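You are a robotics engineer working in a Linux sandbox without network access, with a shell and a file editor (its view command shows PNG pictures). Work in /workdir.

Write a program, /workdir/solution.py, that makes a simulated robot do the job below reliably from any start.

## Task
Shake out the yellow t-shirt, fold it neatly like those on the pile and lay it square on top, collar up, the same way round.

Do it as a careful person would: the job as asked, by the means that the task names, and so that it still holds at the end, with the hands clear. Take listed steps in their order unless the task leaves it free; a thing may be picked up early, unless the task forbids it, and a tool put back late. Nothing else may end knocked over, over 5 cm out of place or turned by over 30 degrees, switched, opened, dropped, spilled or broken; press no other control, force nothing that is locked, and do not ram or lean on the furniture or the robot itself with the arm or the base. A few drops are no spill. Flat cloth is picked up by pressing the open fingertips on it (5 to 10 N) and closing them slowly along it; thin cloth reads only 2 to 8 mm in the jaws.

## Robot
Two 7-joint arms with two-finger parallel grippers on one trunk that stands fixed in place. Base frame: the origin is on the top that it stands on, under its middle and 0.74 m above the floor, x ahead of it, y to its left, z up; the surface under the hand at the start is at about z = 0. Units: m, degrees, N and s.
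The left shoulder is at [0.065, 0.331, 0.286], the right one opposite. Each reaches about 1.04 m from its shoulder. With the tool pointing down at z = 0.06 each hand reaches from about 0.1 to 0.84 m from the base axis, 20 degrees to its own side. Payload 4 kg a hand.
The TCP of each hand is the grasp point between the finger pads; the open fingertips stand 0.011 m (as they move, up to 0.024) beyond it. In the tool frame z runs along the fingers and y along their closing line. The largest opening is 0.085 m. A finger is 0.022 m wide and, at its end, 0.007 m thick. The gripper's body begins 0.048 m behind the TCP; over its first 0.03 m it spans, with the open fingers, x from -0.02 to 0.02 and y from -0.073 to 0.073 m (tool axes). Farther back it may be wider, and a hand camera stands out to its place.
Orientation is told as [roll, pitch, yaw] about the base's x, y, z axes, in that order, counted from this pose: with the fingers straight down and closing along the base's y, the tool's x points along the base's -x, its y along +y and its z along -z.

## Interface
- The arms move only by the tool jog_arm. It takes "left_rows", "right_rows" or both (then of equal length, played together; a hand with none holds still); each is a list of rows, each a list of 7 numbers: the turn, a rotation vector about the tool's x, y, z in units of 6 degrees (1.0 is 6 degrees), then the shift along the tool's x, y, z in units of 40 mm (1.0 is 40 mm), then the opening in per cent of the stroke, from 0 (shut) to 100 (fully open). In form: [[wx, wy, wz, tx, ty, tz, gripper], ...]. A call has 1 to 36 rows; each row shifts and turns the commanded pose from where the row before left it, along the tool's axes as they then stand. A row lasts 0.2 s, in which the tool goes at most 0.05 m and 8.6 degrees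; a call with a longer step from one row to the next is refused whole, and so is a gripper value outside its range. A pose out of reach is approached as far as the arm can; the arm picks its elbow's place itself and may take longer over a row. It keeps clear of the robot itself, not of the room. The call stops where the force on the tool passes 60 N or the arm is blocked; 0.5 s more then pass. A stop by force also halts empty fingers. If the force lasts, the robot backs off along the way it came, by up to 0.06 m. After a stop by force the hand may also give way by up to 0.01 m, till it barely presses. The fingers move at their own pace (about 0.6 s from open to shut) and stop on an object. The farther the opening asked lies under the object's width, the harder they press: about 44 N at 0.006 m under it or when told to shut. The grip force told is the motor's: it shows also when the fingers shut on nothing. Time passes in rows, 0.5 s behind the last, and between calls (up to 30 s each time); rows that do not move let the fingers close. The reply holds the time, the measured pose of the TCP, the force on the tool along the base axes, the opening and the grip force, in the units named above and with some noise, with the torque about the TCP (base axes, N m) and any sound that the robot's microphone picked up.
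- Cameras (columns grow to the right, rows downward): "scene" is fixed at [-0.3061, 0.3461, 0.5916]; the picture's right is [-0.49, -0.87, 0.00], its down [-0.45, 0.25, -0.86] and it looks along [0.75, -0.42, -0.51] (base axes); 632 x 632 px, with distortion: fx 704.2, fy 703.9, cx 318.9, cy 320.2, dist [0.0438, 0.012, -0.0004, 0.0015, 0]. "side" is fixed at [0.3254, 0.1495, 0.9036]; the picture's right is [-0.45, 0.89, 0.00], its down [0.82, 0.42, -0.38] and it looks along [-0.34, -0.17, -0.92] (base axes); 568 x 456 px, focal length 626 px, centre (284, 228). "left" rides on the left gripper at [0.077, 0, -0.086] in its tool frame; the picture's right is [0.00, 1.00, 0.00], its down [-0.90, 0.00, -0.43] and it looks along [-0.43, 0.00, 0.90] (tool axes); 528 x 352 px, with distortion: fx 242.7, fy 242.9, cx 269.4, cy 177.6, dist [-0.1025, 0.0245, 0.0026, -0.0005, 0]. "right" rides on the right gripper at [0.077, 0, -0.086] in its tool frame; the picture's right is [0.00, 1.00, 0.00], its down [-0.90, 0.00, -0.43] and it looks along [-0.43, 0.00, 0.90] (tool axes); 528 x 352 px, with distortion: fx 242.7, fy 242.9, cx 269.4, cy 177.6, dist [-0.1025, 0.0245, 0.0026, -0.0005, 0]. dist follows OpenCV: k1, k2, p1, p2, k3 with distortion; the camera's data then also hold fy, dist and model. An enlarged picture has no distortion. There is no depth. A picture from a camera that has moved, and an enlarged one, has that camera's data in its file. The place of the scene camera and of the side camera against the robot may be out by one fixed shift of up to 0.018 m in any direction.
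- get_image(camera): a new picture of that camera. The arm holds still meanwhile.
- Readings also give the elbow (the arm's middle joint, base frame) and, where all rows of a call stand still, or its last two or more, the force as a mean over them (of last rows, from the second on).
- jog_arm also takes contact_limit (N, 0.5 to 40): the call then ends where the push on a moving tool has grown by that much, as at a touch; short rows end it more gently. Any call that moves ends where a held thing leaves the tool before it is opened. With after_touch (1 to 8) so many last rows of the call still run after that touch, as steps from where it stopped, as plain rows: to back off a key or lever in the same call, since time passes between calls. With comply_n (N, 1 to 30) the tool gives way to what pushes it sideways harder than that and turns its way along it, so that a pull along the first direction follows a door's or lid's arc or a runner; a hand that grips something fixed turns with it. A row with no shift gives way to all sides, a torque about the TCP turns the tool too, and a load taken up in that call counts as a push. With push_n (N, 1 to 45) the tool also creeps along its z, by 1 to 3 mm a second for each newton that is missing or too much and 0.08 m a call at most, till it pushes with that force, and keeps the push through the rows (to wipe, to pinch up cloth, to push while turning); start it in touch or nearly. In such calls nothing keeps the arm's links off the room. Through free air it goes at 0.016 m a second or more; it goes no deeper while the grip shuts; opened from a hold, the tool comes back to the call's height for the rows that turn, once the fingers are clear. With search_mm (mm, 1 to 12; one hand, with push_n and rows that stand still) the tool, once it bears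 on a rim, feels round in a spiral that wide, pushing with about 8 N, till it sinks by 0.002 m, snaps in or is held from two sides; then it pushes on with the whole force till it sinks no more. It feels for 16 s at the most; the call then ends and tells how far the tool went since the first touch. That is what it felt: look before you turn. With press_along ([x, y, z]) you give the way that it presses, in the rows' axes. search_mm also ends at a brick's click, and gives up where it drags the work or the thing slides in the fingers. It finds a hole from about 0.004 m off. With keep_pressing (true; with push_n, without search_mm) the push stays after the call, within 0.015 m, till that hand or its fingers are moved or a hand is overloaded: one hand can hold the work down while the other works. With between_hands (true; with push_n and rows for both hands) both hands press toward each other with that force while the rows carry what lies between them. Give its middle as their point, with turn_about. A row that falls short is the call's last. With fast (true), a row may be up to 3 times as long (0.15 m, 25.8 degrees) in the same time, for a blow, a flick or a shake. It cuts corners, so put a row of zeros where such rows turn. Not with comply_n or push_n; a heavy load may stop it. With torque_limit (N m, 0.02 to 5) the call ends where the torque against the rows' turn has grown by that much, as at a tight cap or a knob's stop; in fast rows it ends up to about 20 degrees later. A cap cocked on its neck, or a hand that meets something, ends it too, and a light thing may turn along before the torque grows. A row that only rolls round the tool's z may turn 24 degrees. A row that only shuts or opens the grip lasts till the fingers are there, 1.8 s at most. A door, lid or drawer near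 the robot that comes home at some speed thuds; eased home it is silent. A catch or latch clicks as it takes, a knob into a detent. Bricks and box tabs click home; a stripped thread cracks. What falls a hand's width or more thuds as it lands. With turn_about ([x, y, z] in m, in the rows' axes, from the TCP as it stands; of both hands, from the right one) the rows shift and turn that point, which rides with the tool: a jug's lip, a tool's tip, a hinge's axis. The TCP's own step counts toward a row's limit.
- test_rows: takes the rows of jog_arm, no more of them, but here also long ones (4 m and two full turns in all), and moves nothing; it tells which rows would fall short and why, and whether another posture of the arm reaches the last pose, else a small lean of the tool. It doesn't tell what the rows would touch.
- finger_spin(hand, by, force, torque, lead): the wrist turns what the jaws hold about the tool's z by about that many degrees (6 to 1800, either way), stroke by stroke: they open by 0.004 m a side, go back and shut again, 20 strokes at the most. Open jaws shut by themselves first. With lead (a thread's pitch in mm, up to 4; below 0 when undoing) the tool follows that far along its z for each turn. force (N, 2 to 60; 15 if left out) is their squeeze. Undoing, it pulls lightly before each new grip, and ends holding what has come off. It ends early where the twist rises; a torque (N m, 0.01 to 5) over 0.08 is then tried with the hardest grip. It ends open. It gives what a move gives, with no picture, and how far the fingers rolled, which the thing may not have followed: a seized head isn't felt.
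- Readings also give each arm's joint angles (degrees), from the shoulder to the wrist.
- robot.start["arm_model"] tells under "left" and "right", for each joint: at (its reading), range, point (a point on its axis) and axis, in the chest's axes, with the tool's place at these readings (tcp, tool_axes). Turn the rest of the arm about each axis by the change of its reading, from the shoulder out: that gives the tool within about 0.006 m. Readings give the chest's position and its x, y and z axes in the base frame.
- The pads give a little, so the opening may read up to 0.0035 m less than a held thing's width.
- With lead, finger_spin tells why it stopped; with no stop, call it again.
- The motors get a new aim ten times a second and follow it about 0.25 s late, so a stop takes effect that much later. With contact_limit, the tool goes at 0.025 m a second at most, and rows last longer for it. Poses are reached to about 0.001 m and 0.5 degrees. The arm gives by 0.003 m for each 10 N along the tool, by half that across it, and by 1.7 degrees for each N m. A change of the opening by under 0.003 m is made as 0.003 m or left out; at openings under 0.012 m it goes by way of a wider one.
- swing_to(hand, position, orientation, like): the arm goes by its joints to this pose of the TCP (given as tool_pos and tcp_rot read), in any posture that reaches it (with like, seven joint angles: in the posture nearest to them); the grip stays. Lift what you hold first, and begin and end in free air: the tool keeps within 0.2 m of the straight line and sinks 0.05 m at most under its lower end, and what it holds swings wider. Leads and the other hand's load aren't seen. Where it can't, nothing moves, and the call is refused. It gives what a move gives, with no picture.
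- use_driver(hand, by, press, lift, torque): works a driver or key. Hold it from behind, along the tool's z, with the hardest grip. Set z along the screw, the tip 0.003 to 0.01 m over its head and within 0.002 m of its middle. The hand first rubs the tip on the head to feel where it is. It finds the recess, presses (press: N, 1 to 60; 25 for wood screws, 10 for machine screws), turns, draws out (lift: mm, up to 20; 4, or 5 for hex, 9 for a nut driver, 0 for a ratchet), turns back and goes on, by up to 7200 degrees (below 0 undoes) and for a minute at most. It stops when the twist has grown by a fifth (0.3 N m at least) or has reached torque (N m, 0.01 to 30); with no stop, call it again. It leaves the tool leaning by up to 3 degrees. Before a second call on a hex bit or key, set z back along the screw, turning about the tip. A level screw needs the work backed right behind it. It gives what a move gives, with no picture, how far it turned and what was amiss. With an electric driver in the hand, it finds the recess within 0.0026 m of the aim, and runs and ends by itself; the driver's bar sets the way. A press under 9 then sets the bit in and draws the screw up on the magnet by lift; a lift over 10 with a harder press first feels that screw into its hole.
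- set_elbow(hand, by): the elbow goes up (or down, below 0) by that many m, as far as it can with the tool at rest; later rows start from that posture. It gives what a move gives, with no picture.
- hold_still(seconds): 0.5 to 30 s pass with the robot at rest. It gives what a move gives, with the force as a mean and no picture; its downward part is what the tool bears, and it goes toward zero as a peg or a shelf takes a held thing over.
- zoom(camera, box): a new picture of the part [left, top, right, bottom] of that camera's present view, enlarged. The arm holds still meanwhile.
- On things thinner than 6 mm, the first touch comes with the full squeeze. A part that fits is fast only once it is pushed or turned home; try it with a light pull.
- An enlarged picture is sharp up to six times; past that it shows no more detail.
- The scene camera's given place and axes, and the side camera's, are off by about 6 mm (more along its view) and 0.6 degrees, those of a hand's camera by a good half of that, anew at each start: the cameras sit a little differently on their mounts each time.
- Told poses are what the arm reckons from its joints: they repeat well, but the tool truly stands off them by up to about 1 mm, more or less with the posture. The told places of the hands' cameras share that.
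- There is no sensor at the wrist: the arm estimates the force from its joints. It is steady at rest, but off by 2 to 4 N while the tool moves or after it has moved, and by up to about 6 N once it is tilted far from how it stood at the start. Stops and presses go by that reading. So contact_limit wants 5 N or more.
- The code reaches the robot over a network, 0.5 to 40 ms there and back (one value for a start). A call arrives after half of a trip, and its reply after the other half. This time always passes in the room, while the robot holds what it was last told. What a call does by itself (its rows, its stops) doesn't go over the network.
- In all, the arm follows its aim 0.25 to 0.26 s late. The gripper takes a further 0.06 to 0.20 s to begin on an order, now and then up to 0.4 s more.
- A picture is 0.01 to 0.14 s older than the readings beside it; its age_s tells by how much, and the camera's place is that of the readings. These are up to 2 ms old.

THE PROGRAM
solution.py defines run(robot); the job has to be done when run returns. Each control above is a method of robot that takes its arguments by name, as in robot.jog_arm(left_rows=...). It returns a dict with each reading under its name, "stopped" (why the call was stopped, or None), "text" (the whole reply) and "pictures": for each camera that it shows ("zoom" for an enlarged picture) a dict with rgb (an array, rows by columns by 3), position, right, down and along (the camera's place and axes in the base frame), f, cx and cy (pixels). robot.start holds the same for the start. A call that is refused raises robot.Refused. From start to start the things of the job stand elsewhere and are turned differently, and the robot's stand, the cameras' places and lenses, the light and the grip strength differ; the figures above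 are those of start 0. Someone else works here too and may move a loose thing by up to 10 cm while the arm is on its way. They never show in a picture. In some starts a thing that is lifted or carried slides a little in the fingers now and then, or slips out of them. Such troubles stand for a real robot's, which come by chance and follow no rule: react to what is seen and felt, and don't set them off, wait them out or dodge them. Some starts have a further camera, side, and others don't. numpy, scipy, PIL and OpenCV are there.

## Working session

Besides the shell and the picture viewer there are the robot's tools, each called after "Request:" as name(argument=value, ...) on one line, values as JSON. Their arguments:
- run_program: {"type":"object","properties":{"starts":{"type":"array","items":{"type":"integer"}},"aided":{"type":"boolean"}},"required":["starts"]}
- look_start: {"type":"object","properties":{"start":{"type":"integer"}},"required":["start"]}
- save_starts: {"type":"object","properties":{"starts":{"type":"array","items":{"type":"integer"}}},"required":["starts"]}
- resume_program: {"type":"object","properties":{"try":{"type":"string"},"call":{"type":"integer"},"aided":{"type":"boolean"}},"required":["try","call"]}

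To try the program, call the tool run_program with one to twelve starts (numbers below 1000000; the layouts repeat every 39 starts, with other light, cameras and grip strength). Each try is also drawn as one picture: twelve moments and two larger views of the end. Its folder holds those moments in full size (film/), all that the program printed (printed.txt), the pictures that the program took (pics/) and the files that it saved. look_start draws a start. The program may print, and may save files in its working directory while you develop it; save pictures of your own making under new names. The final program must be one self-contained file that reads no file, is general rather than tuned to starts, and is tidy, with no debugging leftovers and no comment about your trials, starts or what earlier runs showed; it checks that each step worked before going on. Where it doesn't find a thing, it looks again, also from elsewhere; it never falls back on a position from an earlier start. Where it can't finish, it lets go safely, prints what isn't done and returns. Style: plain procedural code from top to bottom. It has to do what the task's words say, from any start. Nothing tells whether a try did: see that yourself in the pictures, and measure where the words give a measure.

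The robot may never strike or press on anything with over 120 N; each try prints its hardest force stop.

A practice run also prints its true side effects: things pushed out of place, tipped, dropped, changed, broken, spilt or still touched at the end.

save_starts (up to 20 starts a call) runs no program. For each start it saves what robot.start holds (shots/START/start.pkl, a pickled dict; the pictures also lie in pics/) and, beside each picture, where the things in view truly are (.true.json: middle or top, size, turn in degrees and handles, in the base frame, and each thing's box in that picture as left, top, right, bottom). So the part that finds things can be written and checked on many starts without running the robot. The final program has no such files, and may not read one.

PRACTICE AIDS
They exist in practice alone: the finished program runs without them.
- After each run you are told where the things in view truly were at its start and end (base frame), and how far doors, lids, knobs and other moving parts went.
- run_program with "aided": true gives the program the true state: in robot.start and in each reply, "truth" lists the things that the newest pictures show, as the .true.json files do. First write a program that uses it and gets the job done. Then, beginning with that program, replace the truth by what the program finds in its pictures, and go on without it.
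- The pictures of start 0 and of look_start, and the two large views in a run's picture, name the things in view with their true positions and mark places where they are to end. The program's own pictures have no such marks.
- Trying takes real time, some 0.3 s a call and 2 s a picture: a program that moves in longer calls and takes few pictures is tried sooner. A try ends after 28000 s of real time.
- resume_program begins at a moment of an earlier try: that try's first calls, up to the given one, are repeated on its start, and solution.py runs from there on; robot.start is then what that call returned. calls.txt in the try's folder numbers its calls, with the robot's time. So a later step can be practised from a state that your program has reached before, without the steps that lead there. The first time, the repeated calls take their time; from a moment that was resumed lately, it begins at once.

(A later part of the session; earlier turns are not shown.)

```bash
cd /workdir; wc -l src/*.py; cat src/10_head.py src/20_arms.py
```

```text
  102 src/10_head.py
  376 src/20_arms.py
  150 src/30_see.py
  167 src/40_room.py
  164 src/50_shirt.py
  272 src/60_handle.py
  199 src/70_fold.py
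 1430 total
"""Shake out the yellow t-shirt, fold it like those on the pile and lay it on top.

The shirt is hung up by its far ends and laid down again until its hem shows and its back is up. Held
by the hem it is shaken and laid flat. Then both sides and the lower half are folded onto its back,
and the parcel is turned over as it is carried onto the pile. Every step starts from a new look.

A pose is seven numbers: the place of the fingertips (x, y, z), the tilt wanted toward x and y, the
yaw (degrees) and the opening (per cent). A path is an array of poses. A cost tells how far a pose or
a place falls short of the room that it needs; nothing is begun that costs more than ROOM_LIMIT.
"""
from itertools import chain, permutations, product

import cv2
import numpy as np
from scipy.ndimage import map_coordinates
from scipy.spatial.transform import Rotation

HANDS = ("left", "right")
SIDE = {"left": 1, "right": -1}
OTHER = {"left": "right", "right": "left"}
FOOT = {"left": np.array([0.06, 0.33]), "right": np.array([0.06, -0.33])}
SHOULDER_Z, UPPER_ARM, FOREARM, HAND_LENGTH = 0.286, 0.421, 0.314, 0.334
STROKE = 0.085
TIME_LIMIT = 2400  # seconds after which nothing new is begun
ROOM_LIMIT, ASKEW = 0.065, 0.003  # the latter for each degree that lifts one finger off the table
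TOOL_DOWN = np.diag([-1.0, 1.0, -1.0])
POST = (([-0.03, 0, 0.0], [-0.03, 0, 0.08], 0.052), ([0.03, 0, 0.1], [-0.12, 0, 0.1], 0.04),
        ([-0.035, 0, 0.1], [-0.15, 0, 0.85], 0.04))  # the trunk's post: ends and radius of its parts

state = {}  # the robot, its last reply and what is known of the room


class Trouble(Exception):
    """A step did not work as it should."""


class NoRoom(Trouble):
    """A step was not begun, as the arms have no room for it."""


# ---------------------------------------------------------------- geometry

def unit(degrees):
    angle = np.radians(degrees)
    return np.stack([np.cos(angle), np.sin(angle)], -1)


def bearing(vector):
    return np.degrees(np.arctan2(vector[..., 1], vector[..., 0]))


def wrapped(degrees):
    return (degrees + 180) % 360 - 180


def length(vector):
    return np.sqrt(np.einsum("...i,...i", vector, vector))


def direction(vector):
    return vector / np.maximum(length(vector), 1e-9)[..., None]


def leftward(vector):
    return np.stack([-vector[..., 1], vector[..., 0]], -1)


def over(value):
    return np.maximum(value, 0.0)


def joined(plane, height):
    return np.concatenate([plane, np.broadcast_to(height, plane.shape[:-1])[..., None]], -1)


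def gap_to_line(point, start, end):
    """Distance from a point to the stretch between start and end."""
    line = np.subtract(end, start)
    share = np.clip(np.sum((point - start) * line, -1) / np.maximum(np.sum(line * line, -1), 1e-9), 0, 1)
    return length(start + share[..., None] * line - point)


def placed(frame, points):
    """Table places of points given as (ahead, left) in a frame (x, y, bearing), or in many frames."""
    ahead, points = unit(frame[..., 2])[..., None, :], np.asarray(points)
    return frame[..., None, :2] + points[..., :1] * ahead + points[..., 1:] * leftward(ahead)


def local(frame, places):
    ahead = unit(frame[2])
    return (places - frame[:2]) @ np.array([ahead, leftward(ahead)]).T


def lattice(*steps):
    return np.stack(np.meshgrid(*steps, indexing="ij"), -1).reshape(-1, len(steps))


def resampled(path, at):
    """A path's poses at these, also fractional, places in it."""
    return np.stack([np.interp(at, np.arange(len(path)), column) for column in path.T], -1)


# ---------------------------------------------------------------- what the arms can do

def bends(out, up):
    """Shoulder and elbow angles that put the wrist this far out from the shoulder and above it."""
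    span = np.clip(np.hypot(out, up), 0.15, UPPER_ARM + FOREARM - 0.001)
    shoulder = np.arctan2(out, up) - np.arccos((UPPER_ARM ** 2 + span ** 2 - FOREARM ** 2) / (2 * UPPER_ARM * span))
    elbow = np.arccos((span ** 2 - UPPER_ARM ** 2 - FOREARM ** 2) / (2 * UPPER_ARM * FOREARM))
    return np.degrees(shoulder), np.degrees(elbow)


def limits(span, bend):
    """Cost of this span from shoulder to wrist and this bend of the wrist."""
    return over(span - 0.724) + over(0.252 - span) + 0.004 * over(bend - 108)


def posture(reach, height, lean):
    """Shoulder, elbow and wrist angles of an arm in one upright plane, and the cost of its joint limits."""
    out = reach - HAND_LENGTH * np.sin(np.radians(lean))
    up = height + HAND_LENGTH * np.cos(np.radians(lean)) - SHOULDER_Z
    shoulder, elbow = bends(out, up)
    wrist = 180 - lean - shoulder - elbow
    return shoulder, elbow, wrist, limits(np.hypot(out, up), wrist)


def lean_range():
    """The least and the most outward lean of the tool for each centimetre of reach and height."""
    leans = np.arange(-60.0, 90.0)
    cost = posture(np.arange(130)[:, None, None] / 100, np.arange(90)[:, None] / 100, leans)[3]
    return leans[np.argmin(cost + 1e-7 * leans, -1)], leans[np.argmin(cost - 1e-7 * leans, -1)]


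LEAN_RANGE = lean_range()
HAND_BALLS = np.array([[0.25, 0, 0, 0.048], [0.19, 0.05, 0, 0.045], [0.11, 0.06, 0, 0.035], [0.18, 0, 0.02, 0.048],
                       [0.18, 0, -0.02, 0.048], [0.1, 0, 0.03, 0.04], [0.1, 0, -0.03, 0.04],
                       [0.02, 0, 0, 0.025]])  # behind the fingertips, toward the camera, along the jaws; radius
BALL_RADII = np.r_[0.05, 0.05, 0.05, 0.055, 0.047, 0.047, 0.05, HAND_BALLS[:, 3]]
WANDER = np.r_[0.01, 0.015, 0.025, 0.035, 0.025, 0.015, 0.01, np.zeros(8)]  # more room, as the arm picks its elbow's place


def lean_of(hand, path):
    """The tool's lean toward x and y: as near to the tilt wanted as the arm's joints allow."""
    out = path[..., :2] - FOOT[hand]
    cells = np.reshape([length(out), path[..., 2]], (2, -1)) * 100
    least, most = (map_coordinates(table, cells, order=1, mode="nearest").reshape(path.shape[:-1]) for table in LEAN_RANGE)
    wanted = np.sum(path[..., 3:5] * direction(out), -1)
    return path[..., 3:5] + (np.clip(wanted, least, most) - wanted)[..., None] * direction(out)


def twist_of(hand, path):
    """How far the yaw lies from the middle of the last joint's range."""
    return path[..., 5] - bearing(path[..., :2] - FOOT[hand]) - 180 * SIDE[hand]


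def along_jaws(path, lean):
    """The part of a lean that would lift one finger off the table, for the poses that touch it."""
    jaws = unit(path[..., 5] + 90)
    return np.sum(lean * jaws, -1, keepdims=True) * jaws * (path[..., 2:3] < 0.01)


def settled(hand, path):
    """The path with the lean that the arm needs taken into its tilt, as far as that lifts no finger off the table."""
    path = np.array(path)
    for _ in range(4):
        forced = lean_of(hand, path) - path[..., 3:5]
        path[..., 3:5] += forced - along_jaws(path, forced)
    return path


def tool_axes(hand, path):
    tip = Rotation.from_rotvec(joined(-leftward(lean_of(hand, path)), 0.0), degrees=True)
    return (tip * Rotation.from_rotvec(path[:, 5:6] * [0, 0, 1], degrees=True)).as_matrix() @ TOOL_DOWN


def fingertips(opening):
    """How far the fingertips stand beyond the TCP."""
    return np.interp(opening, [0, 20, 40, 60, 80, 100], [0.024, 0.025, 0.024, 0.021, 0.017, 0.011])


def poses(places, height, jaws, opening=0.0, slope=0.0):
    """Poses over these places with the jaws closing along this bearing and the fingers tilted toward it by slope."""
    tilt = np.asarray(slope)[..., None] * unit(jaws)
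    return np.stack(np.broadcast_arrays(places[..., 0], places[..., 1], height, tilt[..., 0], tilt[..., 1], jaws - 90.0, opening), -1)


def polar_poses(hand, azimuth, reach, height, twist, opening=0.0):
    places = FOOT[hand] + np.asarray(reach)[..., None] * unit(azimuth)
    return poses(places, height, azimuth + 180 * SIDE[hand] + twist + 90, opening)


def arm_balls(hand, path):
    """Middles of balls that fill the arm, from the shoulder to the fingertips, cameras included."""
    tip, lean = path[..., :3], np.radians(lean_of(hand, path))
    back = joined(-direction(lean) * np.sin(length(lean))[..., None], np.cos(length(lean)))
    shoulder, wrist = joined(FOOT[hand], SHOULDER_Z), tip + HAND_LENGTH * back
    out = wrist[..., :2] - FOOT[hand]
    angle = np.radians(bends(length(out), wrist[..., 2] - SHOULDER_Z)[0])
    upper = UPPER_ARM * joined(direction(out) * np.sin(angle)[..., None], np.cos(angle))
    fore, camera, jaws = wrist - shoulder - upper, joined(-unit(path[..., 5]), 0.0), joined(unit(path[..., 5] + 90), 0.0)
    return np.stack([shoulder + upper * share for share in (0, 0.33, 0.67, 1)]
                    + [wrist - fore * share for share in (0.67, 0.33, 0)]
                    + [tip + back * ball[0] + camera * ball[1] + jaws * ball[2] for ball in HAND_BALLS], -2)


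def tight(gap):
    """Cost of passing something with this little room."""
    return 5 * over(0.025 - gap) + 0.1 * over(0.09 - gap)


def strain(hand, path):
    """Cost of each pose of one arm: joint limits, walls, the table's edges, the pile, the post and the arms' feet."""
    balls, twist = arm_balls(hand, path), np.abs(twist_of(hand, path))
    shoulder, elbow, wrist, tip = (balls[..., n, :] for n in (0, 3, 6, -1))
    bend = np.degrees(np.arccos(np.clip(np.sum(direction(wrist - elbow) * direction(tip - wrist), -1), -1, 1)))
    cost = 8 * limits(length(wrist - shoulder), bend) + 0.004 * over(twist - 150) + 1e-5 * twist
    cost += 0.004 * over(np.abs(bearing(wrist - shoulder)) - 168)
    lean = lean_of(hand, path)
    cost += 0.0005 * length(lean) * (path[..., 2] < 0.01) + ASKEW * length(along_jaws(path, lean - path[..., 3:5]))
    cost += 0.01 * over(length(along_jaws(path, lean)) - 11)
    room = np.concatenate([read_map("wall", balls[..., 2:7, :2]), read_map("edge", balls[..., 7:, :2])], -1)
    cost += tight((room - (BALL_RADII + WANDER)[2:]).min(-1))
    if "pile" in state:
        pile = state["pile"]
        cost += 5 * over(0.055 - beyond_box(pile["frame"], pile["size"], path[..., :2])) * (path[..., 2] < pile["height"])
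    feet = tuple((joined(FOOT[arm], 0.0), joined(FOOT[arm], 0.33), 0.05 if arm == hand else 0.07) for arm in HANDS)
    gaps = [gap_to_line(balls[..., 4:, :], start, end) - radius - BALL_RADII[4:] for start, end, radius in POST + feet]
    return cost + tight(np.min(gaps, (0, -1)))


def clash(left, right):
    """Cost of each pair of poses for the arms coming near each other."""
    gaps = length(arm_balls("left", left)[..., None, :] - arm_balls("right", right)[..., None, :, :])
    radii = BALL_RADII + WANDER
    return tight((gaps - radii[:, None] - radii).min((-1, -2)))


def nudged(path, first, nudges):
    """The path tilted by each of the nudges (across and along the jaws), and what it costs to be so far off the first."""
    tried = np.array([path] * len(nudges))
    for pose, (across, along) in zip(tried, nudges):
        pose[..., 3:5] += across * unit(path[..., 5]) + along * unit(path[..., 5] + 90)
    added = (tried - first)[..., 3:5]
    return tried, 3e-4 * length(added) + ASKEW * length(along_jaws(tried, added))


def turnings(paths):
    """For many paths of one or both hands, each way of turning the jaws, roughly tilted, and what its poses cost."""
    choices = {hand: [] for hand in paths}
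    for (hand, path), more in product(paths.items(), (0, 1)):
        halves = np.floor(twist_of(hand, path).mean(-1) / 180)[:, None, None] + more
        way = settled(hand, path) - halves * [0, 0, 0, 0, 0, 180, 0]
        tried, cost = nudged(way, way, np.array([[0, 0], [-12, 0], [12, 0], [0, -9], [0, 9]]))
        cost += strain(hand, tried)
        choices[hand].append((way, np.take_along_axis(tried, cost.argmin(0)[None, ..., None], 0)[0], cost.min(0)))
    for choice in product(*choices.values()):
        ways, tilted, costs = zip(*choice)
        yield dict(zip(paths, ways)), sum(costs) + (clash(*tilted) if len(paths) == 2 else 0)


def pose_costs(paths):
    cost = sum(strain(hand, path) for hand, path in paths.items())
    return cost + clash(paths["left"], paths["right"]) if len(paths) == 2 else cost


def eased(paths):
    """The paths with the tools tilted, pose by pose, wherever that gives the arms more room."""
    first, paths = paths, dict(paths)
    for hand in list(paths) * 12:
        tried, cost = nudged(paths[hand], first[hand], lattice([0, -3, 3], [0, -3, 3]))
        tilts = np.pad(paths[hand][:, 3:5], ((1, 1), (0, 0)), "edge")
        cost += 1e-5 * (length(tried[..., 3:5] - tilts[2:]) ** 2 + length(tried[..., 3:5] - tilts[:-2]) ** 2)
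        paths[hand] = tried[(cost + pose_costs({**paths, hand: tried})).argmin(0), np.arange(tried.shape[1])]
    return paths


def share_out(paths):
    """Ways to give one or two paths to the hands."""
    if len(paths) == 1:
        return [{hand: paths[0]} for hand in HANDS]
    return [dict(zip(HANDS, order)) for order in (paths, paths[::-1])]


def job_cost(paths):
    """For many pairs of paths, what the hardest pose costs at the least."""
    return np.min([cost.max(-1) for way in share_out(paths) for _, cost in turnings(way)], 0)


def burden(cost):
    """One figure for the costs along the last axis, in which the worst counts most."""
    return cost.sum(-1) + 4 * cost.max(-1) + 20 * over(cost.max(-1) - 0.04)


def easiest(ways, extra=0.0):
    """The number and the paths of the best among ways, each of which has many paths for its hands."""
    plans, checked = [], []
    for paths, cost in chain(*map(turnings, ways)):
        totals, extras = np.broadcast_arrays(burden(cost) + extra, extra)
        plans += [(totals[number], extras[number], number, {hand: path[number] for hand, path in paths.items()})
                  for number in totals.argsort()[:2]]
    for _, more, number, paths in sorted(plans, key=lambda plan: plan[0])[:6]:
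        paths = eased(paths)
        cost = pose_costs({hand: resampled(path, np.arange(2 * len(path) - 1) / 2) for hand, path in paths.items()})
        if cost.max() < ROOM_LIMIT:
            checked.append((more + burden(cost), number, paths))
    if not checked:
        raise NoRoom("the arms have no room for the next step")
    return min(checked, key=lambda plan: plan[0])[1:]


# ---------------------------------------------------------------- moving

def command(name, **arguments):
    """Give the robot an order and keep its reply; only a touch that was asked for may stop it."""
    try:
        state["reply"] = getattr(state["robot"], name)(**arguments)
    except state["robot"].Refused as refusal:
        raise Trouble(f"the robot refused: {refusal}")
    if state["reply"]["stopped"] and "contact_limit" not in arguments:
        raise Trouble(f"the arm was stopped: {state['reply']['stopped']}")


def tool_now(hand):
    reply = state["reply"]
    axes = Rotation.from_euler("xyz", reply[hand + "_tcp_rot"], degrees=True).as_matrix() @ TOOL_DOWN
    return np.array(reply[hand + "_tool_pos"]), axes


def where(hand):
    """The pose that a hand has now."""
    place, axes = tool_now(hand)
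    pose = np.r_[place + fingertips(state["opening"][hand]) * axes[:, 2], 0, 0, 0, state["opening"][hand]]
    lean = direction(axes[:2, 2]) * np.degrees(np.arccos(np.clip(-axes[2, 2], -1, 1)))
    upright = Rotation.from_rotvec(joined(leftward(lean), 0.0), degrees=True).as_matrix() @ axes
    pose[3:6] = *lean, bearing(-upright[:2, 0])
    pose[5] -= 360 * np.round((twist_of(hand, pose) + SIDE[hand] * state["reply"][hand + "_joint angles"][6]) / 360)
    return pose


def changed(pose, shift=(0.0, 0.0), height=None, opening=None):
    pose = np.array(pose)
    pose[..., :2] += shift
    pose[..., 2] = pose[..., 2] if height is None else height
    pose[..., 6] = pose[..., 6] if opening is None else opening
    return pose


def in_rows(paths, pace, turn):
    """Poses along the hands' paths that lie one row apart."""
    fine = {hand: resampled(path, np.linspace(0, len(path) - 1, 121)) for hand, path in paths.items()}
    effort = np.full(120, 1e-9)
    for hand, path in fine.items():
        axes = Rotation.from_matrix(tool_axes(hand, path))
        turned = np.degrees((axes[:-1].inv() * axes[1:]).magnitude())
        effort = np.max([effort, length(np.diff(path[:, :3], axis=0)) / pace, turned / turn], 0)
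    spent = np.r_[0, effort.cumsum()]
    at = np.interp(np.linspace(0, spent[-1], int(np.ceil(spent[-1])) + 1)[1:], spent, np.arange(121))
    return {hand: resampled(path, at) for hand, path in fine.items()}


def move(*steps, pace=0.045, **options):
    """Take the hands through the steps, each of which holds a pose or a path for each moving hand."""
    paths = {hand: where(hand)[None] for hand in steps[0]}
    for step in steps:
        legs = {hand: np.vstack([paths[hand][-1], step[hand]]) for hand in paths}
        for hand, leg in in_rows(legs, pace, 24 if options.get("fast") else 8).items():
            paths[hand] = np.vstack([paths[hand], leg])
    rows = {}
    for hand, path in paths.items():
        axes = tool_axes(hand, path)
        places = path[:, :3] - fingertips(path[:, 6:]) * axes[:, :, 2]
        before = Rotation.from_matrix(axes[:-1]).inv()
        turns = (before * Rotation.from_matrix(axes[1:])).as_rotvec(degrees=True) / 6
        rows[hand] = np.c_[turns, before.apply(np.diff(places, axis=0)) / 0.04, np.clip(path[1:, 6], 0, 100)]
    count = len(path) - 1
    for part in np.array_split(np.arange(count), 1 if options else (count + 17) // 18):
        state["opening"].update({hand: rows[hand][part[-1], 6] for hand in rows})
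        command("jog_arm", **{hand + "_rows": rows[hand][part].tolist() for hand in rows}, **options)
        for hand, path in {} if options else paths.items():
            keep_on_course(hand, path[part[-1] + 1])


def keep_on_course(hand, goal):
    """Check that a hand has got to its goal; in free air, set right an arm that has twisted or fallen short."""
    angles = np.abs(wrapped(np.array(state["reply"][hand + "_joint angles"])))
    if goal[2] > ground(goal[:2]) + 0.09 and (max(angles[2], angles[4] / 3) > 15 or length(where(hand)[:3] - goal[:3]) > 0.01):
        try:
            swing(hand, goal)
        except Trouble:
            if state["reply"]["stopped"]:
                raise
    if length(where(hand)[:3] - goal[:3]) > 0.03:
        raise Trouble(f"the {hand} hand did not get to its place")


def swing(hand, pose):
    """Go to a pose by the joints, so that the arm ends in its plain, upright posture."""
    axes, out = tool_axes(hand, pose[None])[0], pose[:2] - FOOT[hand]
    shoulder, elbow, wrist, _ = posture(length(out), pose[2], lean_of(hand, pose) @ direction(out))
    angles = [-SIDE[hand] * bearing(out), shoulder, 0, elbow, 0, wrist, -SIDE[hand] * twist_of(hand, pose)]
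    command("swing_to", hand=hand, position=(pose[:3] - fingertips(state["opening"][hand]) * axes[:, 2]).tolist(),
            orientation=Rotation.from_matrix(axes @ TOOL_DOWN).as_euler("xyz", degrees=True).tolist(),
            like=[float(angle) for angle in angles])


def arcs(hand, start, goal, clear):
    """Ways round the arm's foot from pose to pose, more or less drawn in and above the height clear."""
    ends, share = np.array([start, goal]), np.linspace(0, 1, 21)
    out = ends[:, :2] - FOOT[hand]
    azimuth, reach, twist = (np.interp(share, [0, 1], part) for part in (bearing(out), length(out), twist_of(hand, ends)))
    ways, middle = [], np.minimum(4 * np.minimum(share, 1 - share), 1)
    for pull, rise in ((0, 0), (0.08, 0), (0.2, 0), (0.5, 0.45)):
        way = resampled(ends, share)
        drawn = np.maximum(reach - pull * middle, np.minimum(reach, 0.16 if rise else 0.22))
        way[:, [0, 1, 5]] = polar_poses(hand, azimuth, drawn, 0.0, twist)[:, [0, 1, 5]]
        way[:, 2] = np.maximum(way[:, 2], np.maximum(clear, rise * middle))
        ways.append((way, 0.02 * pull))
    return ways


def route(starts, goals, clear):
    """The cost and the paths of the best way for both hands, going together or one after the other."""
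    steps = np.arange(41)
    timings = ((steps / 2, steps / 2, 0.0), (steps, steps - 20, 0.003), (steps - 20, steps, 0.003))
    lefts, rights, costs = [], [], []
    for (left, left_cost), (right, right_cost), (left_at, right_at, delay) in product(
            *(arcs(hand, starts[hand], goals[hand], clear) for hand in HANDS), timings):
        lefts.append(resampled(left, left_at))
        rights.append(resampled(right, right_at))
        costs.append(left_cost + right_cost + delay)
    lefts, rights = np.array(lefts), np.array(rights)
    along = strain("left", lefts) + strain("right", rights) + clash(lefts, rights)
    costs = costs + along.max(-1) - along[:, [0, -1]].max(-1)
    best = costs.argmin()
    return costs[best], {"left": np.vstack([lefts[best], goals["left"]]), "right": np.vstack([rights[best], goals["right"]])}


def rests(hand, twist, opening):
    """Poses all round an arm's foot at which it may wait."""
    azimuth, reach, height = lattice(np.arange(-165, 166, 15), [0.2, 0.3, 0.42], [0.25, 0.33, 0.42]).T
    return polar_poses(hand, azimuth, reach, height, np.clip(twist, -140, 140), opening)


def drawn_in(hand, pose, clear):
    """A pose near the arm's foot, with the twist and the opening of the one given."""
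    waits = rests(hand, twist_of(hand, pose), pose[6])
    return waits[np.argmin(strain(hand, waits) + 0.3 * length(waits[:, :2] - FOOT[hand] - [0.1, 0]) + over(clear - waits[:, 2]))]


def travel(goals, clear):
    """Take both hands to their goals through free air, if need be by way of a place where both are drawn in."""
    starts = {hand: where(hand) for hand in HANDS}
    cost, paths = route(starts, goals, clear)
    plans = [(cost, [paths])]
    for ends in (starts, goals) if cost > 0.04 else ():
        drawn = {hand: drawn_in(hand, changed(ends[hand], opening=goals[hand][6]), clear) for hand in HANDS}
        costs, legs = zip(route(starts, drawn, clear), route(drawn, goals, clear))
        plans.append((sum(costs) + over(pose_costs(drawn) - max(pose_costs(starts), pose_costs(goals))), legs))
    for paths in min(plans, key=lambda plan: plan[0])[1]:
        move({hand: path[0] for hand, path in paths.items()}, paths)


def out_of_the_way(hand, path):
    """Where a hand best waits while the other one follows a path."""
    now = where(hand)
    waits = np.vstack([rests(hand, twist_of(hand, now), now[6]), changed(now, height=max(now[2], 0.25))])
    pair = {hand: waits[:, None], OTHER[hand]: path[None]}
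    near = over(0.3 - length(waits[:, None, :2] - path[:, :2]).min(-1))
    cost = strain(hand, waits) + clash(pair["left"], pair["right"]).max(-1) + 0.2 * near
    return waits[np.argmin(cost + 0.02 * length(waits[:, :3] - now[:3]))]


def go_to(paths, clear=0.13):
    """Take the hands to where their paths begin; a hand without one makes room."""
    goals = {hand: paths[hand][0] if hand in paths else out_of_the_way(hand, paths[OTHER[hand]]) for hand in HANDS}
    travel(goals, clear)
```

```bash
cd /workdir; cat src/30_see.py src/40_room.py
```

```text
# ---------------------------------------------------------------- pictures and top views

def project(picture, points):
    """Column, row and depth of base frame points in a picture."""
    offset = points - np.asarray(picture["position"])
    depth = offset @ np.asarray(picture["along"])
    x = offset @ np.asarray(picture["right"]) / np.maximum(depth, 1e-3)
    y = offset @ np.asarray(picture["down"]) / np.maximum(depth, 1e-3)
    k1, k2, p1, p2, k3 = picture.get("dist", np.zeros(5))
    r2 = np.minimum(x * x + y * y, 3.0)
    gain = 1 + r2 * (k1 + r2 * (k2 + r2 * k3))
    column = picture["cx"] + picture["f"] * (x * gain + 2 * p1 * x * y + p2 * (r2 + 2 * x * x))
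    row = picture["cy"] + picture.get("fy", picture["f"]) * (y * gain + p1 * (r2 + 2 * y * y) + 2 * p2 * x * y)
    return np.where(depth > 0.02, column, -1e4), np.where(depth > 0.02, row, -1e4), depth


def arm_points(hand):
    """Foot, shoulder, elbow, wrist, flange and TCP of an arm as it stands."""
    model = state["model"][hand]
    turn, shift, points = np.eye(3), np.array(state["reply"]["chest position"]), []
    for point, axis, at, angle in zip(model["point"], model["axis"], model["at"], state["reply"][hand + "_joint angles"]):
        points.append(turn @ point + shift)
        joint = Rotation.from_rotvec(direction(np.array(axis)) * (angle - at), degrees=True).as_matrix()
        shift, turn = shift + turn @ (point - joint @ point), turn @ joint
    return np.array([points[0] * [1, 1, 0], points[1], points[3], points[5], points[6], turn @ model["tcp"] + shift])


def with_open_view(picture, hand):
    """A hand camera's picture with, for each pixel, how far it lies from what the robot itself hides."""
    clear = np.ones(picture["rgb"].shape[:2], np.uint8)
    fingers = np.array([[2, 2], [2, 0.2], [0.62, 0.2], [0.5, 0.11], [0.27, 0.11], [0.3, 0.52]])
    fingers = np.vstack([fingers, fingers[::-1] * [-1, 1]])
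    cv2.fillPoly(clear, [np.int32(fingers * picture["f"] + [picture["cx"], picture["cy"]])], 0)
    links = list(POST)
    for arm in HANDS:
        points = arm_points(arm)
        links += list(zip(points, points[1:], (0.055, 0.06) if arm == hand else (0.055, 0.06, 0.055, 0.085, 0.095)))
    for start, end, radius in links:
        for column, row, depth in zip(*project(picture, np.linspace(start, end, 24))):
            slant = np.hypot(column - picture["cx"], row - picture["cy"]) / picture["f"]
            if depth > 0.06 and slant < 1.6:
                cv2.circle(clear, (int(column), int(row)), int(picture["f"] * radius / depth * np.hypot(1, slant)), 0, -1)
    return dict(picture, open=cv2.distanceTransform(np.pad(clear, 1), cv2.DIST_L2, 3)[1:-1, 1:-1])


def snap(hand):
    return with_open_view(state["robot"].get_image(camera=hand)["pictures"][hand], hand)


def grid(frame, half, cell):
    """Table places of a square top view whose columns run ahead and whose rows run to the left in a frame."""
    steps = (np.arange(round(2 * half / cell)) + 0.5) * cell - half
    return placed(np.asarray(frame, float), lattice(steps, steps)[:, ::-1]).reshape(len(steps), len(steps), 2)


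def sight(picture, places, height):
    """Column and row of the places in a picture, and how well it shows them: 1 from straight above, 0 not at all."""
    points = joined(places, height)
    column, row, _ = (part.astype(np.float32) for part in project(picture, points))
    steep = (picture["position"][2] - height) / length(points - picture["position"])
    return column, row, np.minimum(cv2.remap(picture["open"], column, row, cv2.INTER_NEAREST) / 8, 1) * steep ** 2


def top_view(pictures, places, height):
    """Colours of the places at this height, each from the picture that shows it best, and how well that is."""
    colours, best = np.zeros(places.shape[:2] + (3,), np.uint8), np.zeros(places.shape[:2])
    for picture in pictures:
        column, row, worth = sight(picture, places, height)
        colours[worth > best] = cv2.remap(picture["rgb"], column, row, cv2.INTER_LINEAR)[worth > best]
        best = np.maximum(best, worth)
    return colours, best


def viewpoint(places, had, height):
    """The hand and the pose that add most to how well the places have been seen."""
    plans = []
    for hand in HANDS:
        views = lattice(np.arange(-165, 166, 7.5), np.arange(0.2, 0.7, 0.06), [height], np.arange(-140, 141, 35))
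        views = polar_poses(hand, *views.T, 100.0)
        axes = tool_axes(hand, views)
        rays = joined(places, 0.0) - (views[:, :3] + axes @ [0.077, 0, -0.097])[:, None]
        right, down, along = np.einsum("npi,nij,kj->knp", rays, axes, [[0, 1, 0], [-0.9, 0, -0.43], [-0.43, 0, 0.9]])
        shown = (np.abs(right) < 0.95 * along) & (down > -0.66 * along) & (down < 0.06 * along)
        gain = over(shown * direction(rays)[..., 2] ** 2 - had).mean(-1)
        away = length(views[:, :3] - where(hand)[:3]) + np.abs(views[:, 5] - where(hand)[5]) / 300
        worth = gain * (1 - 0.1 * away) - 5 * strain(hand, views)
        plans.append((worth.max(), hand, views[worth.argmax()]))
    return max(plans, key=lambda plan: plan[0])[1:]


def cover(places, pictures=(), enough=0.6, height=0.46):
    """Add pictures from above until they show all these places well, or no better ones can be had."""
    pictures, places = list(pictures), places[::len(places) // 150 + 1]
    had = top_view(pictures, places[None], 0.0)[1][0]
    for _ in range(4):
        missing = np.sum(had < enough)
        if missing <= 0.01 * len(places):
            break
        hand, view = viewpoint(places, np.where(had < enough, had, 0.3 + 0.7 * had), height)
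        go_to({hand: view[None]})
        pictures.append(snap(hand))
        before, had = had, top_view(pictures, places[None], 0.0)[1][0]
        if np.sum((had - before)[before < enough]) < 0.03 * missing:
            break
    return pictures


def tints(colours):
    """Shares of red, green and blue in each cell's light."""
    smooth = cv2.GaussianBlur(colours.astype(np.float32), (3, 3), 0) + 1.0
    return np.moveaxis(smooth / smooth.sum(-1, keepdims=True), -1, 0)


def is_yellow(colours, bluest=0.17):
    red, green, blue = tints(colours)
    return (blue < bluest) & (green > 0.55 * red) & (green < 1.15 * red) & (colours.max(-1) > 20)


def is_red(colours):
    red, green, blue = tints(colours)
    return (red > 0.43) & (green < 0.68 * red) & (blue > 0.55 * green) & (colours.max(-1) > 15)


def morph(mask, operation, size):
    return cv2.morphologyEx(mask.astype(np.uint8), operation, cv2.getStructuringElement(cv2.MORPH_ELLIPSE, (size, size))) > 0


def outline_of(mask):
    """Columns and rows round the largest patch of a mask, anticlockwise as seen from above."""
    outlines = cv2.findContours(mask.astype(np.uint8), cv2.RETR_EXTERNAL, cv2.CHAIN_APPROX_NONE)[0]
    return max(outlines, key=cv2.contourArea)[::-1, 0] if outlines else np.zeros((1, 2), np.int32)


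def filled(outline, shape):
    return cv2.fillPoly(np.zeros(shape, np.uint8), [np.int32(outline)], 1) > 0


def depth_inside(mask, cell):
    """Distance to a mask's outline: above zero inside it, below zero outside."""
    mask = mask.astype(np.uint8)
    return (cv2.distanceTransform(mask, cv2.DIST_L2, 5) - cv2.distanceTransform(1 - mask, cv2.DIST_L2, 5)) * cell


def box_round(places, near):
    """Frame and size of the least rectangle round places, with its bearing as near as can be to the one given."""
    turn = near + (cv2.minAreaRect(np.float32(places))[2] - near + 45) % 90 - 45
    inside = local(np.array([0, 0, turn]), places)
    return np.r_[placed(np.array([0, 0, turn]), [(inside.min(0) + inside.max(0)) / 2])[0], turn], np.ptp(inside, axis=0)


# ---------------------------------------------------------------- the table and the pile

ROOM_HALF, ROOM_CELL, CELL = 1.3, 0.01, 0.002
ROOM = grid([0, 0, 0], ROOM_HALF, ROOM_CELL)
RIM = 0.005  # the outline of a folded shirt lies this far under its top


def read_map(name, places):
    cells = np.clip(((places + ROOM_HALF) / ROOM_CELL).astype(int), 0, len(ROOM) - 1)
    return state[name][cells[..., 1], cells[..., 0]]


def beyond_box(frame, size, places):
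    """How far places lie outside a rectangle; below zero inside it."""
    return (np.abs(local(frame, places)) - size / 2).max(-1)


def survey():
    """Pictures all round, from just ahead of the trunk."""
    pictures = [with_open_view(state["reply"]["pictures"][hand], hand) for hand in HANDS]
    for hand in HANDS:
        way = np.sign(twist_of(hand, where(hand)) + 0.01)
        for twist in (120 * way, 0, -120 * way):
            swing(hand, polar_poses(hand, -40 * SIDE[hand], 0.277, 0.43, twist, 100.0))
            pictures.append(snap(hand))
    return pictures


def map_table(pictures):
    """Note how far each place lies from the table's edges, and from those of them that may have a wall."""
    blue_votes, pale_votes, looks = np.zeros((3,) + ROOM.shape[:2])
    for picture in pictures:
        colours, worth = top_view([picture], ROOM, 0.0)
        red, green, blue = tints(colours)
        seen = (worth > 0) & (colours.max(-1) > 15)
        blue_votes += seen & (blue > red) & (blue > green - 0.02)
        pale_votes += seen & (red > green) & (green > blue) & (red < 0.44)
        looks += seen
    column, row = outline_of(morph(blue_votes > 0.4 * looks, cv2.MORPH_OPEN, 5)).T
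    frame, size = box_round(ROOM[row, column], 0.0)
    if size.prod() < 0.4:
        raise Trouble("the table was not found")
    state["edge"], state["wall"] = -beyond_box(frame, size, ROOM), np.ones(looks.shape)
    for axis, sign in product((0, 1), (1, -1)):
        beyond = sign * local(frame, ROOM)[..., axis] - size[axis] / 2
        strip = (beyond > 0.05) & (beyond < 0.3) & (np.abs(local(frame, ROOM)[..., 1 - axis]) < size[1 - axis] / 2)
        if looks[strip].sum() < 20 or pale_votes[strip].sum() > 0.35 * looks[strip].sum():
            state["wall"] = np.minimum(state["wall"], -beyond)
    state["unseen"] = (looks == 0) & (state["edge"] > -0.15)
    state["free"] = np.min([state["edge"]] + [length(ROOM - foot) - 0.05 for foot in FOOT.values()]
                           + [gap_to_line(ROOM, np.array([0.0, 0.0]), np.array([-0.1, 0.0])) - 0.05], 0)


def pile_top(pictures, places, height):
    colours, worth = top_view(pictures, places, height)
    return is_red(colours) & (worth > 0) & (read_map("edge", places) > 0.02), worth > 0


def spot_pile(pictures):
    """Rough middle of what shows of the pile, or None."""
    top = np.any([pile_top([picture], ROOM, 0.05)[0] for picture in pictures], 0)
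    top = filled(outline_of(morph(top, cv2.MORPH_OPEN, 3)), top.shape)
    return ROOM[top].mean(0) if top.sum() * ROOM_CELL ** 2 > 0.002 else None


def height_from_two(pictures, places, find):
    """The height at which a patch looks most alike in the two pictures that show it from the farthest apart."""
    showing = [picture for picture in pictures if find([picture], places, 0.05)[0].mean() > 0.06]
    pairs = list(product(showing, showing))
    pair = max(pairs, key=lambda two: length(np.subtract(two[0]["position"], two[1]["position"])[:2]), default=None)
    if pair is None or length(np.subtract(pair[0]["position"], pair[1]["position"])[:2]) < 0.1:
        return None
    heights, unlike = np.arange(0.01, 0.2, 0.003), []
    for height in heights:
        (one, one_seen), (two, two_seen) = (find([picture], places, height) for picture in pair)
        both = one_seen & two_seen
        unlike.append(((one ^ two) & both).sum() / (((one | two) & both).sum() + 1))
    return heights[np.argmin(unlike)]


def creases(colours, is_cloth, near, far):
    """How much darker each cell of the cloth, blurred over near cells, is than the cloth over far cells around it."""
    light, cloth = np.log(colours.sum(-1) + 9.0), morph(is_cloth(colours), cv2.MORPH_ERODE, 7) * 1.0
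    near, far = (cv2.GaussianBlur(light * cloth, (0, 0), blur) / (cv2.GaussianBlur(cloth, (0, 0), blur) + 1e-6) for blur in (near, far))
    return (far - near) * cloth


def collar_mark(pictures, frame, reach, height, is_cloth):
    """How dark a neckline runs inside the end of a folded shirt that lies this far ahead in the frame."""
    dark = np.clip(creases(top_view(pictures, grid(frame, 0.16, CELL), height)[0], is_cloth, 1.5, 3), -0.04, 0.04)
    middles = lattice(reach + np.arange(-0.03, 0.012, CELL), np.arange(-0.014, 0.015, CELL))
    necklines = (middles[:, None] - 0.05 * unit(np.linspace(-60, 60, 40)) + 0.16) / CELL
    return map_coordinates(dark, [necklines[..., 1], necklines[..., 0]], order=1).mean(-1).max()


def measure_pile(pictures, middle):
    """Frame (ahead is the collar), size and height of the pile's top, or None if the pictures leave doubt."""
    places = grid([*middle, 0], 0.25, 2 * CELL)
    height = state["pile"]["height"] if "pile" in state else height_from_two(pictures, places, pile_top)
    if height is None:
        return None
    places = grid([*middle, 0], 0.25, CELL)
    top, seen = pile_top(pictures, places, height)
    outline = outline_of(morph(top, cv2.MORPH_OPEN, 7))
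    frame, size = box_round(places[outline[:, 1], outline[:, 0]], 0.0)
    if size.min() < 0.15 or size.max() > 0.32 or seen[beyond_box(frame, size, places) < 0.01].mean() < 0.98:
        return None
    ends = [np.r_[frame[:2], wrapped(frame[2] + 90 * size.argmax() + turn)] for turn in (0, 180)]
    marks = [collar_mark(pictures, end, size.max() / 2, height, is_red) for end in ends]
    if "pile" in state:
        marks = [unit(end[2]) @ unit(state["pile"]["frame"][2]) for end in ends]
    if np.ptp(size) < 0.008 or max(marks) < 1.3 * min(marks):
        return None
    return {"frame": ends[np.argmax(marks)], "size": np.sort(size)[::-1], "height": height}


def find_pile(earlier):
    """Look at the pile from close by, searching for it as long as it doesn't show."""
    pictures, middle = [], state["pile"]["frame"][:2] if "pile" in state else spot_pile(earlier)
    for attempt in range(5):
        if middle is None:
            pictures = cover(ROOM[state["unseen"] | (state["edge"] > 0) & ("pile" in state)], pictures, 0.2)
        else:
            places = ROOM[length(ROOM - middle) < 0.17]
            pictures = cover(places, [], 0.7, 0.42 - 0.04 * attempt) + pictures[-2:]
        if "pile" not in state:
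            earlier = earlier + pictures
            map_table(earlier)
        middle = spot_pile(pictures)
        pile = None if middle is None else measure_pile(earlier + pictures, middle)
        if pile:
            state["pile"] = pile
            return
    raise Trouble("the pile and its collar were not made out")


def feel_pile():
    """Touch the top of the pile to learn its height."""
    pile = state["pile"]
    above = poses(pile["frame"][:2], pile["height"] + 0.035, np.arange(0.0, 180.0, 15.0)[:, None])
    (hand, (pose,)), = easiest(share_out([above]))[1].items()
    go_to({hand: changed(pose, height=pose[2] + 0.08)[None]})
    move({hand: pose})
    move({hand: changed(pose, height=0.015)}, contact_limit=6)
    if state["reply"]["stopped"]:
        pile["height"] = where(hand)[2] - RIM
    move({hand: changed(pose, height=pose[2] + 0.08)})


def cramped(places):
    """How far these places fall short of the room that cloth needs on the table."""
    pile = state["pile"]
    return over(0.015 - np.minimum(read_map("free", places), beyond_box(pile["frame"], pile["size"] + 0.02, places)))


def clutter(places):
    """Cost of laying cloth on these places, summed over the last axis."""
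    short = cramped(places)
    return (short + 5 * over(short - 0.015) + 20 * over(short - 0.03)).sum(-1)


def ground(place):
    """Height of what cloth lies on at a place."""
    pile = state.get("pile")
    return pile["height"] + RIM + 0.003 if pile and beyond_box(pile["frame"], pile["size"], place) < 0.02 else 0.0
```

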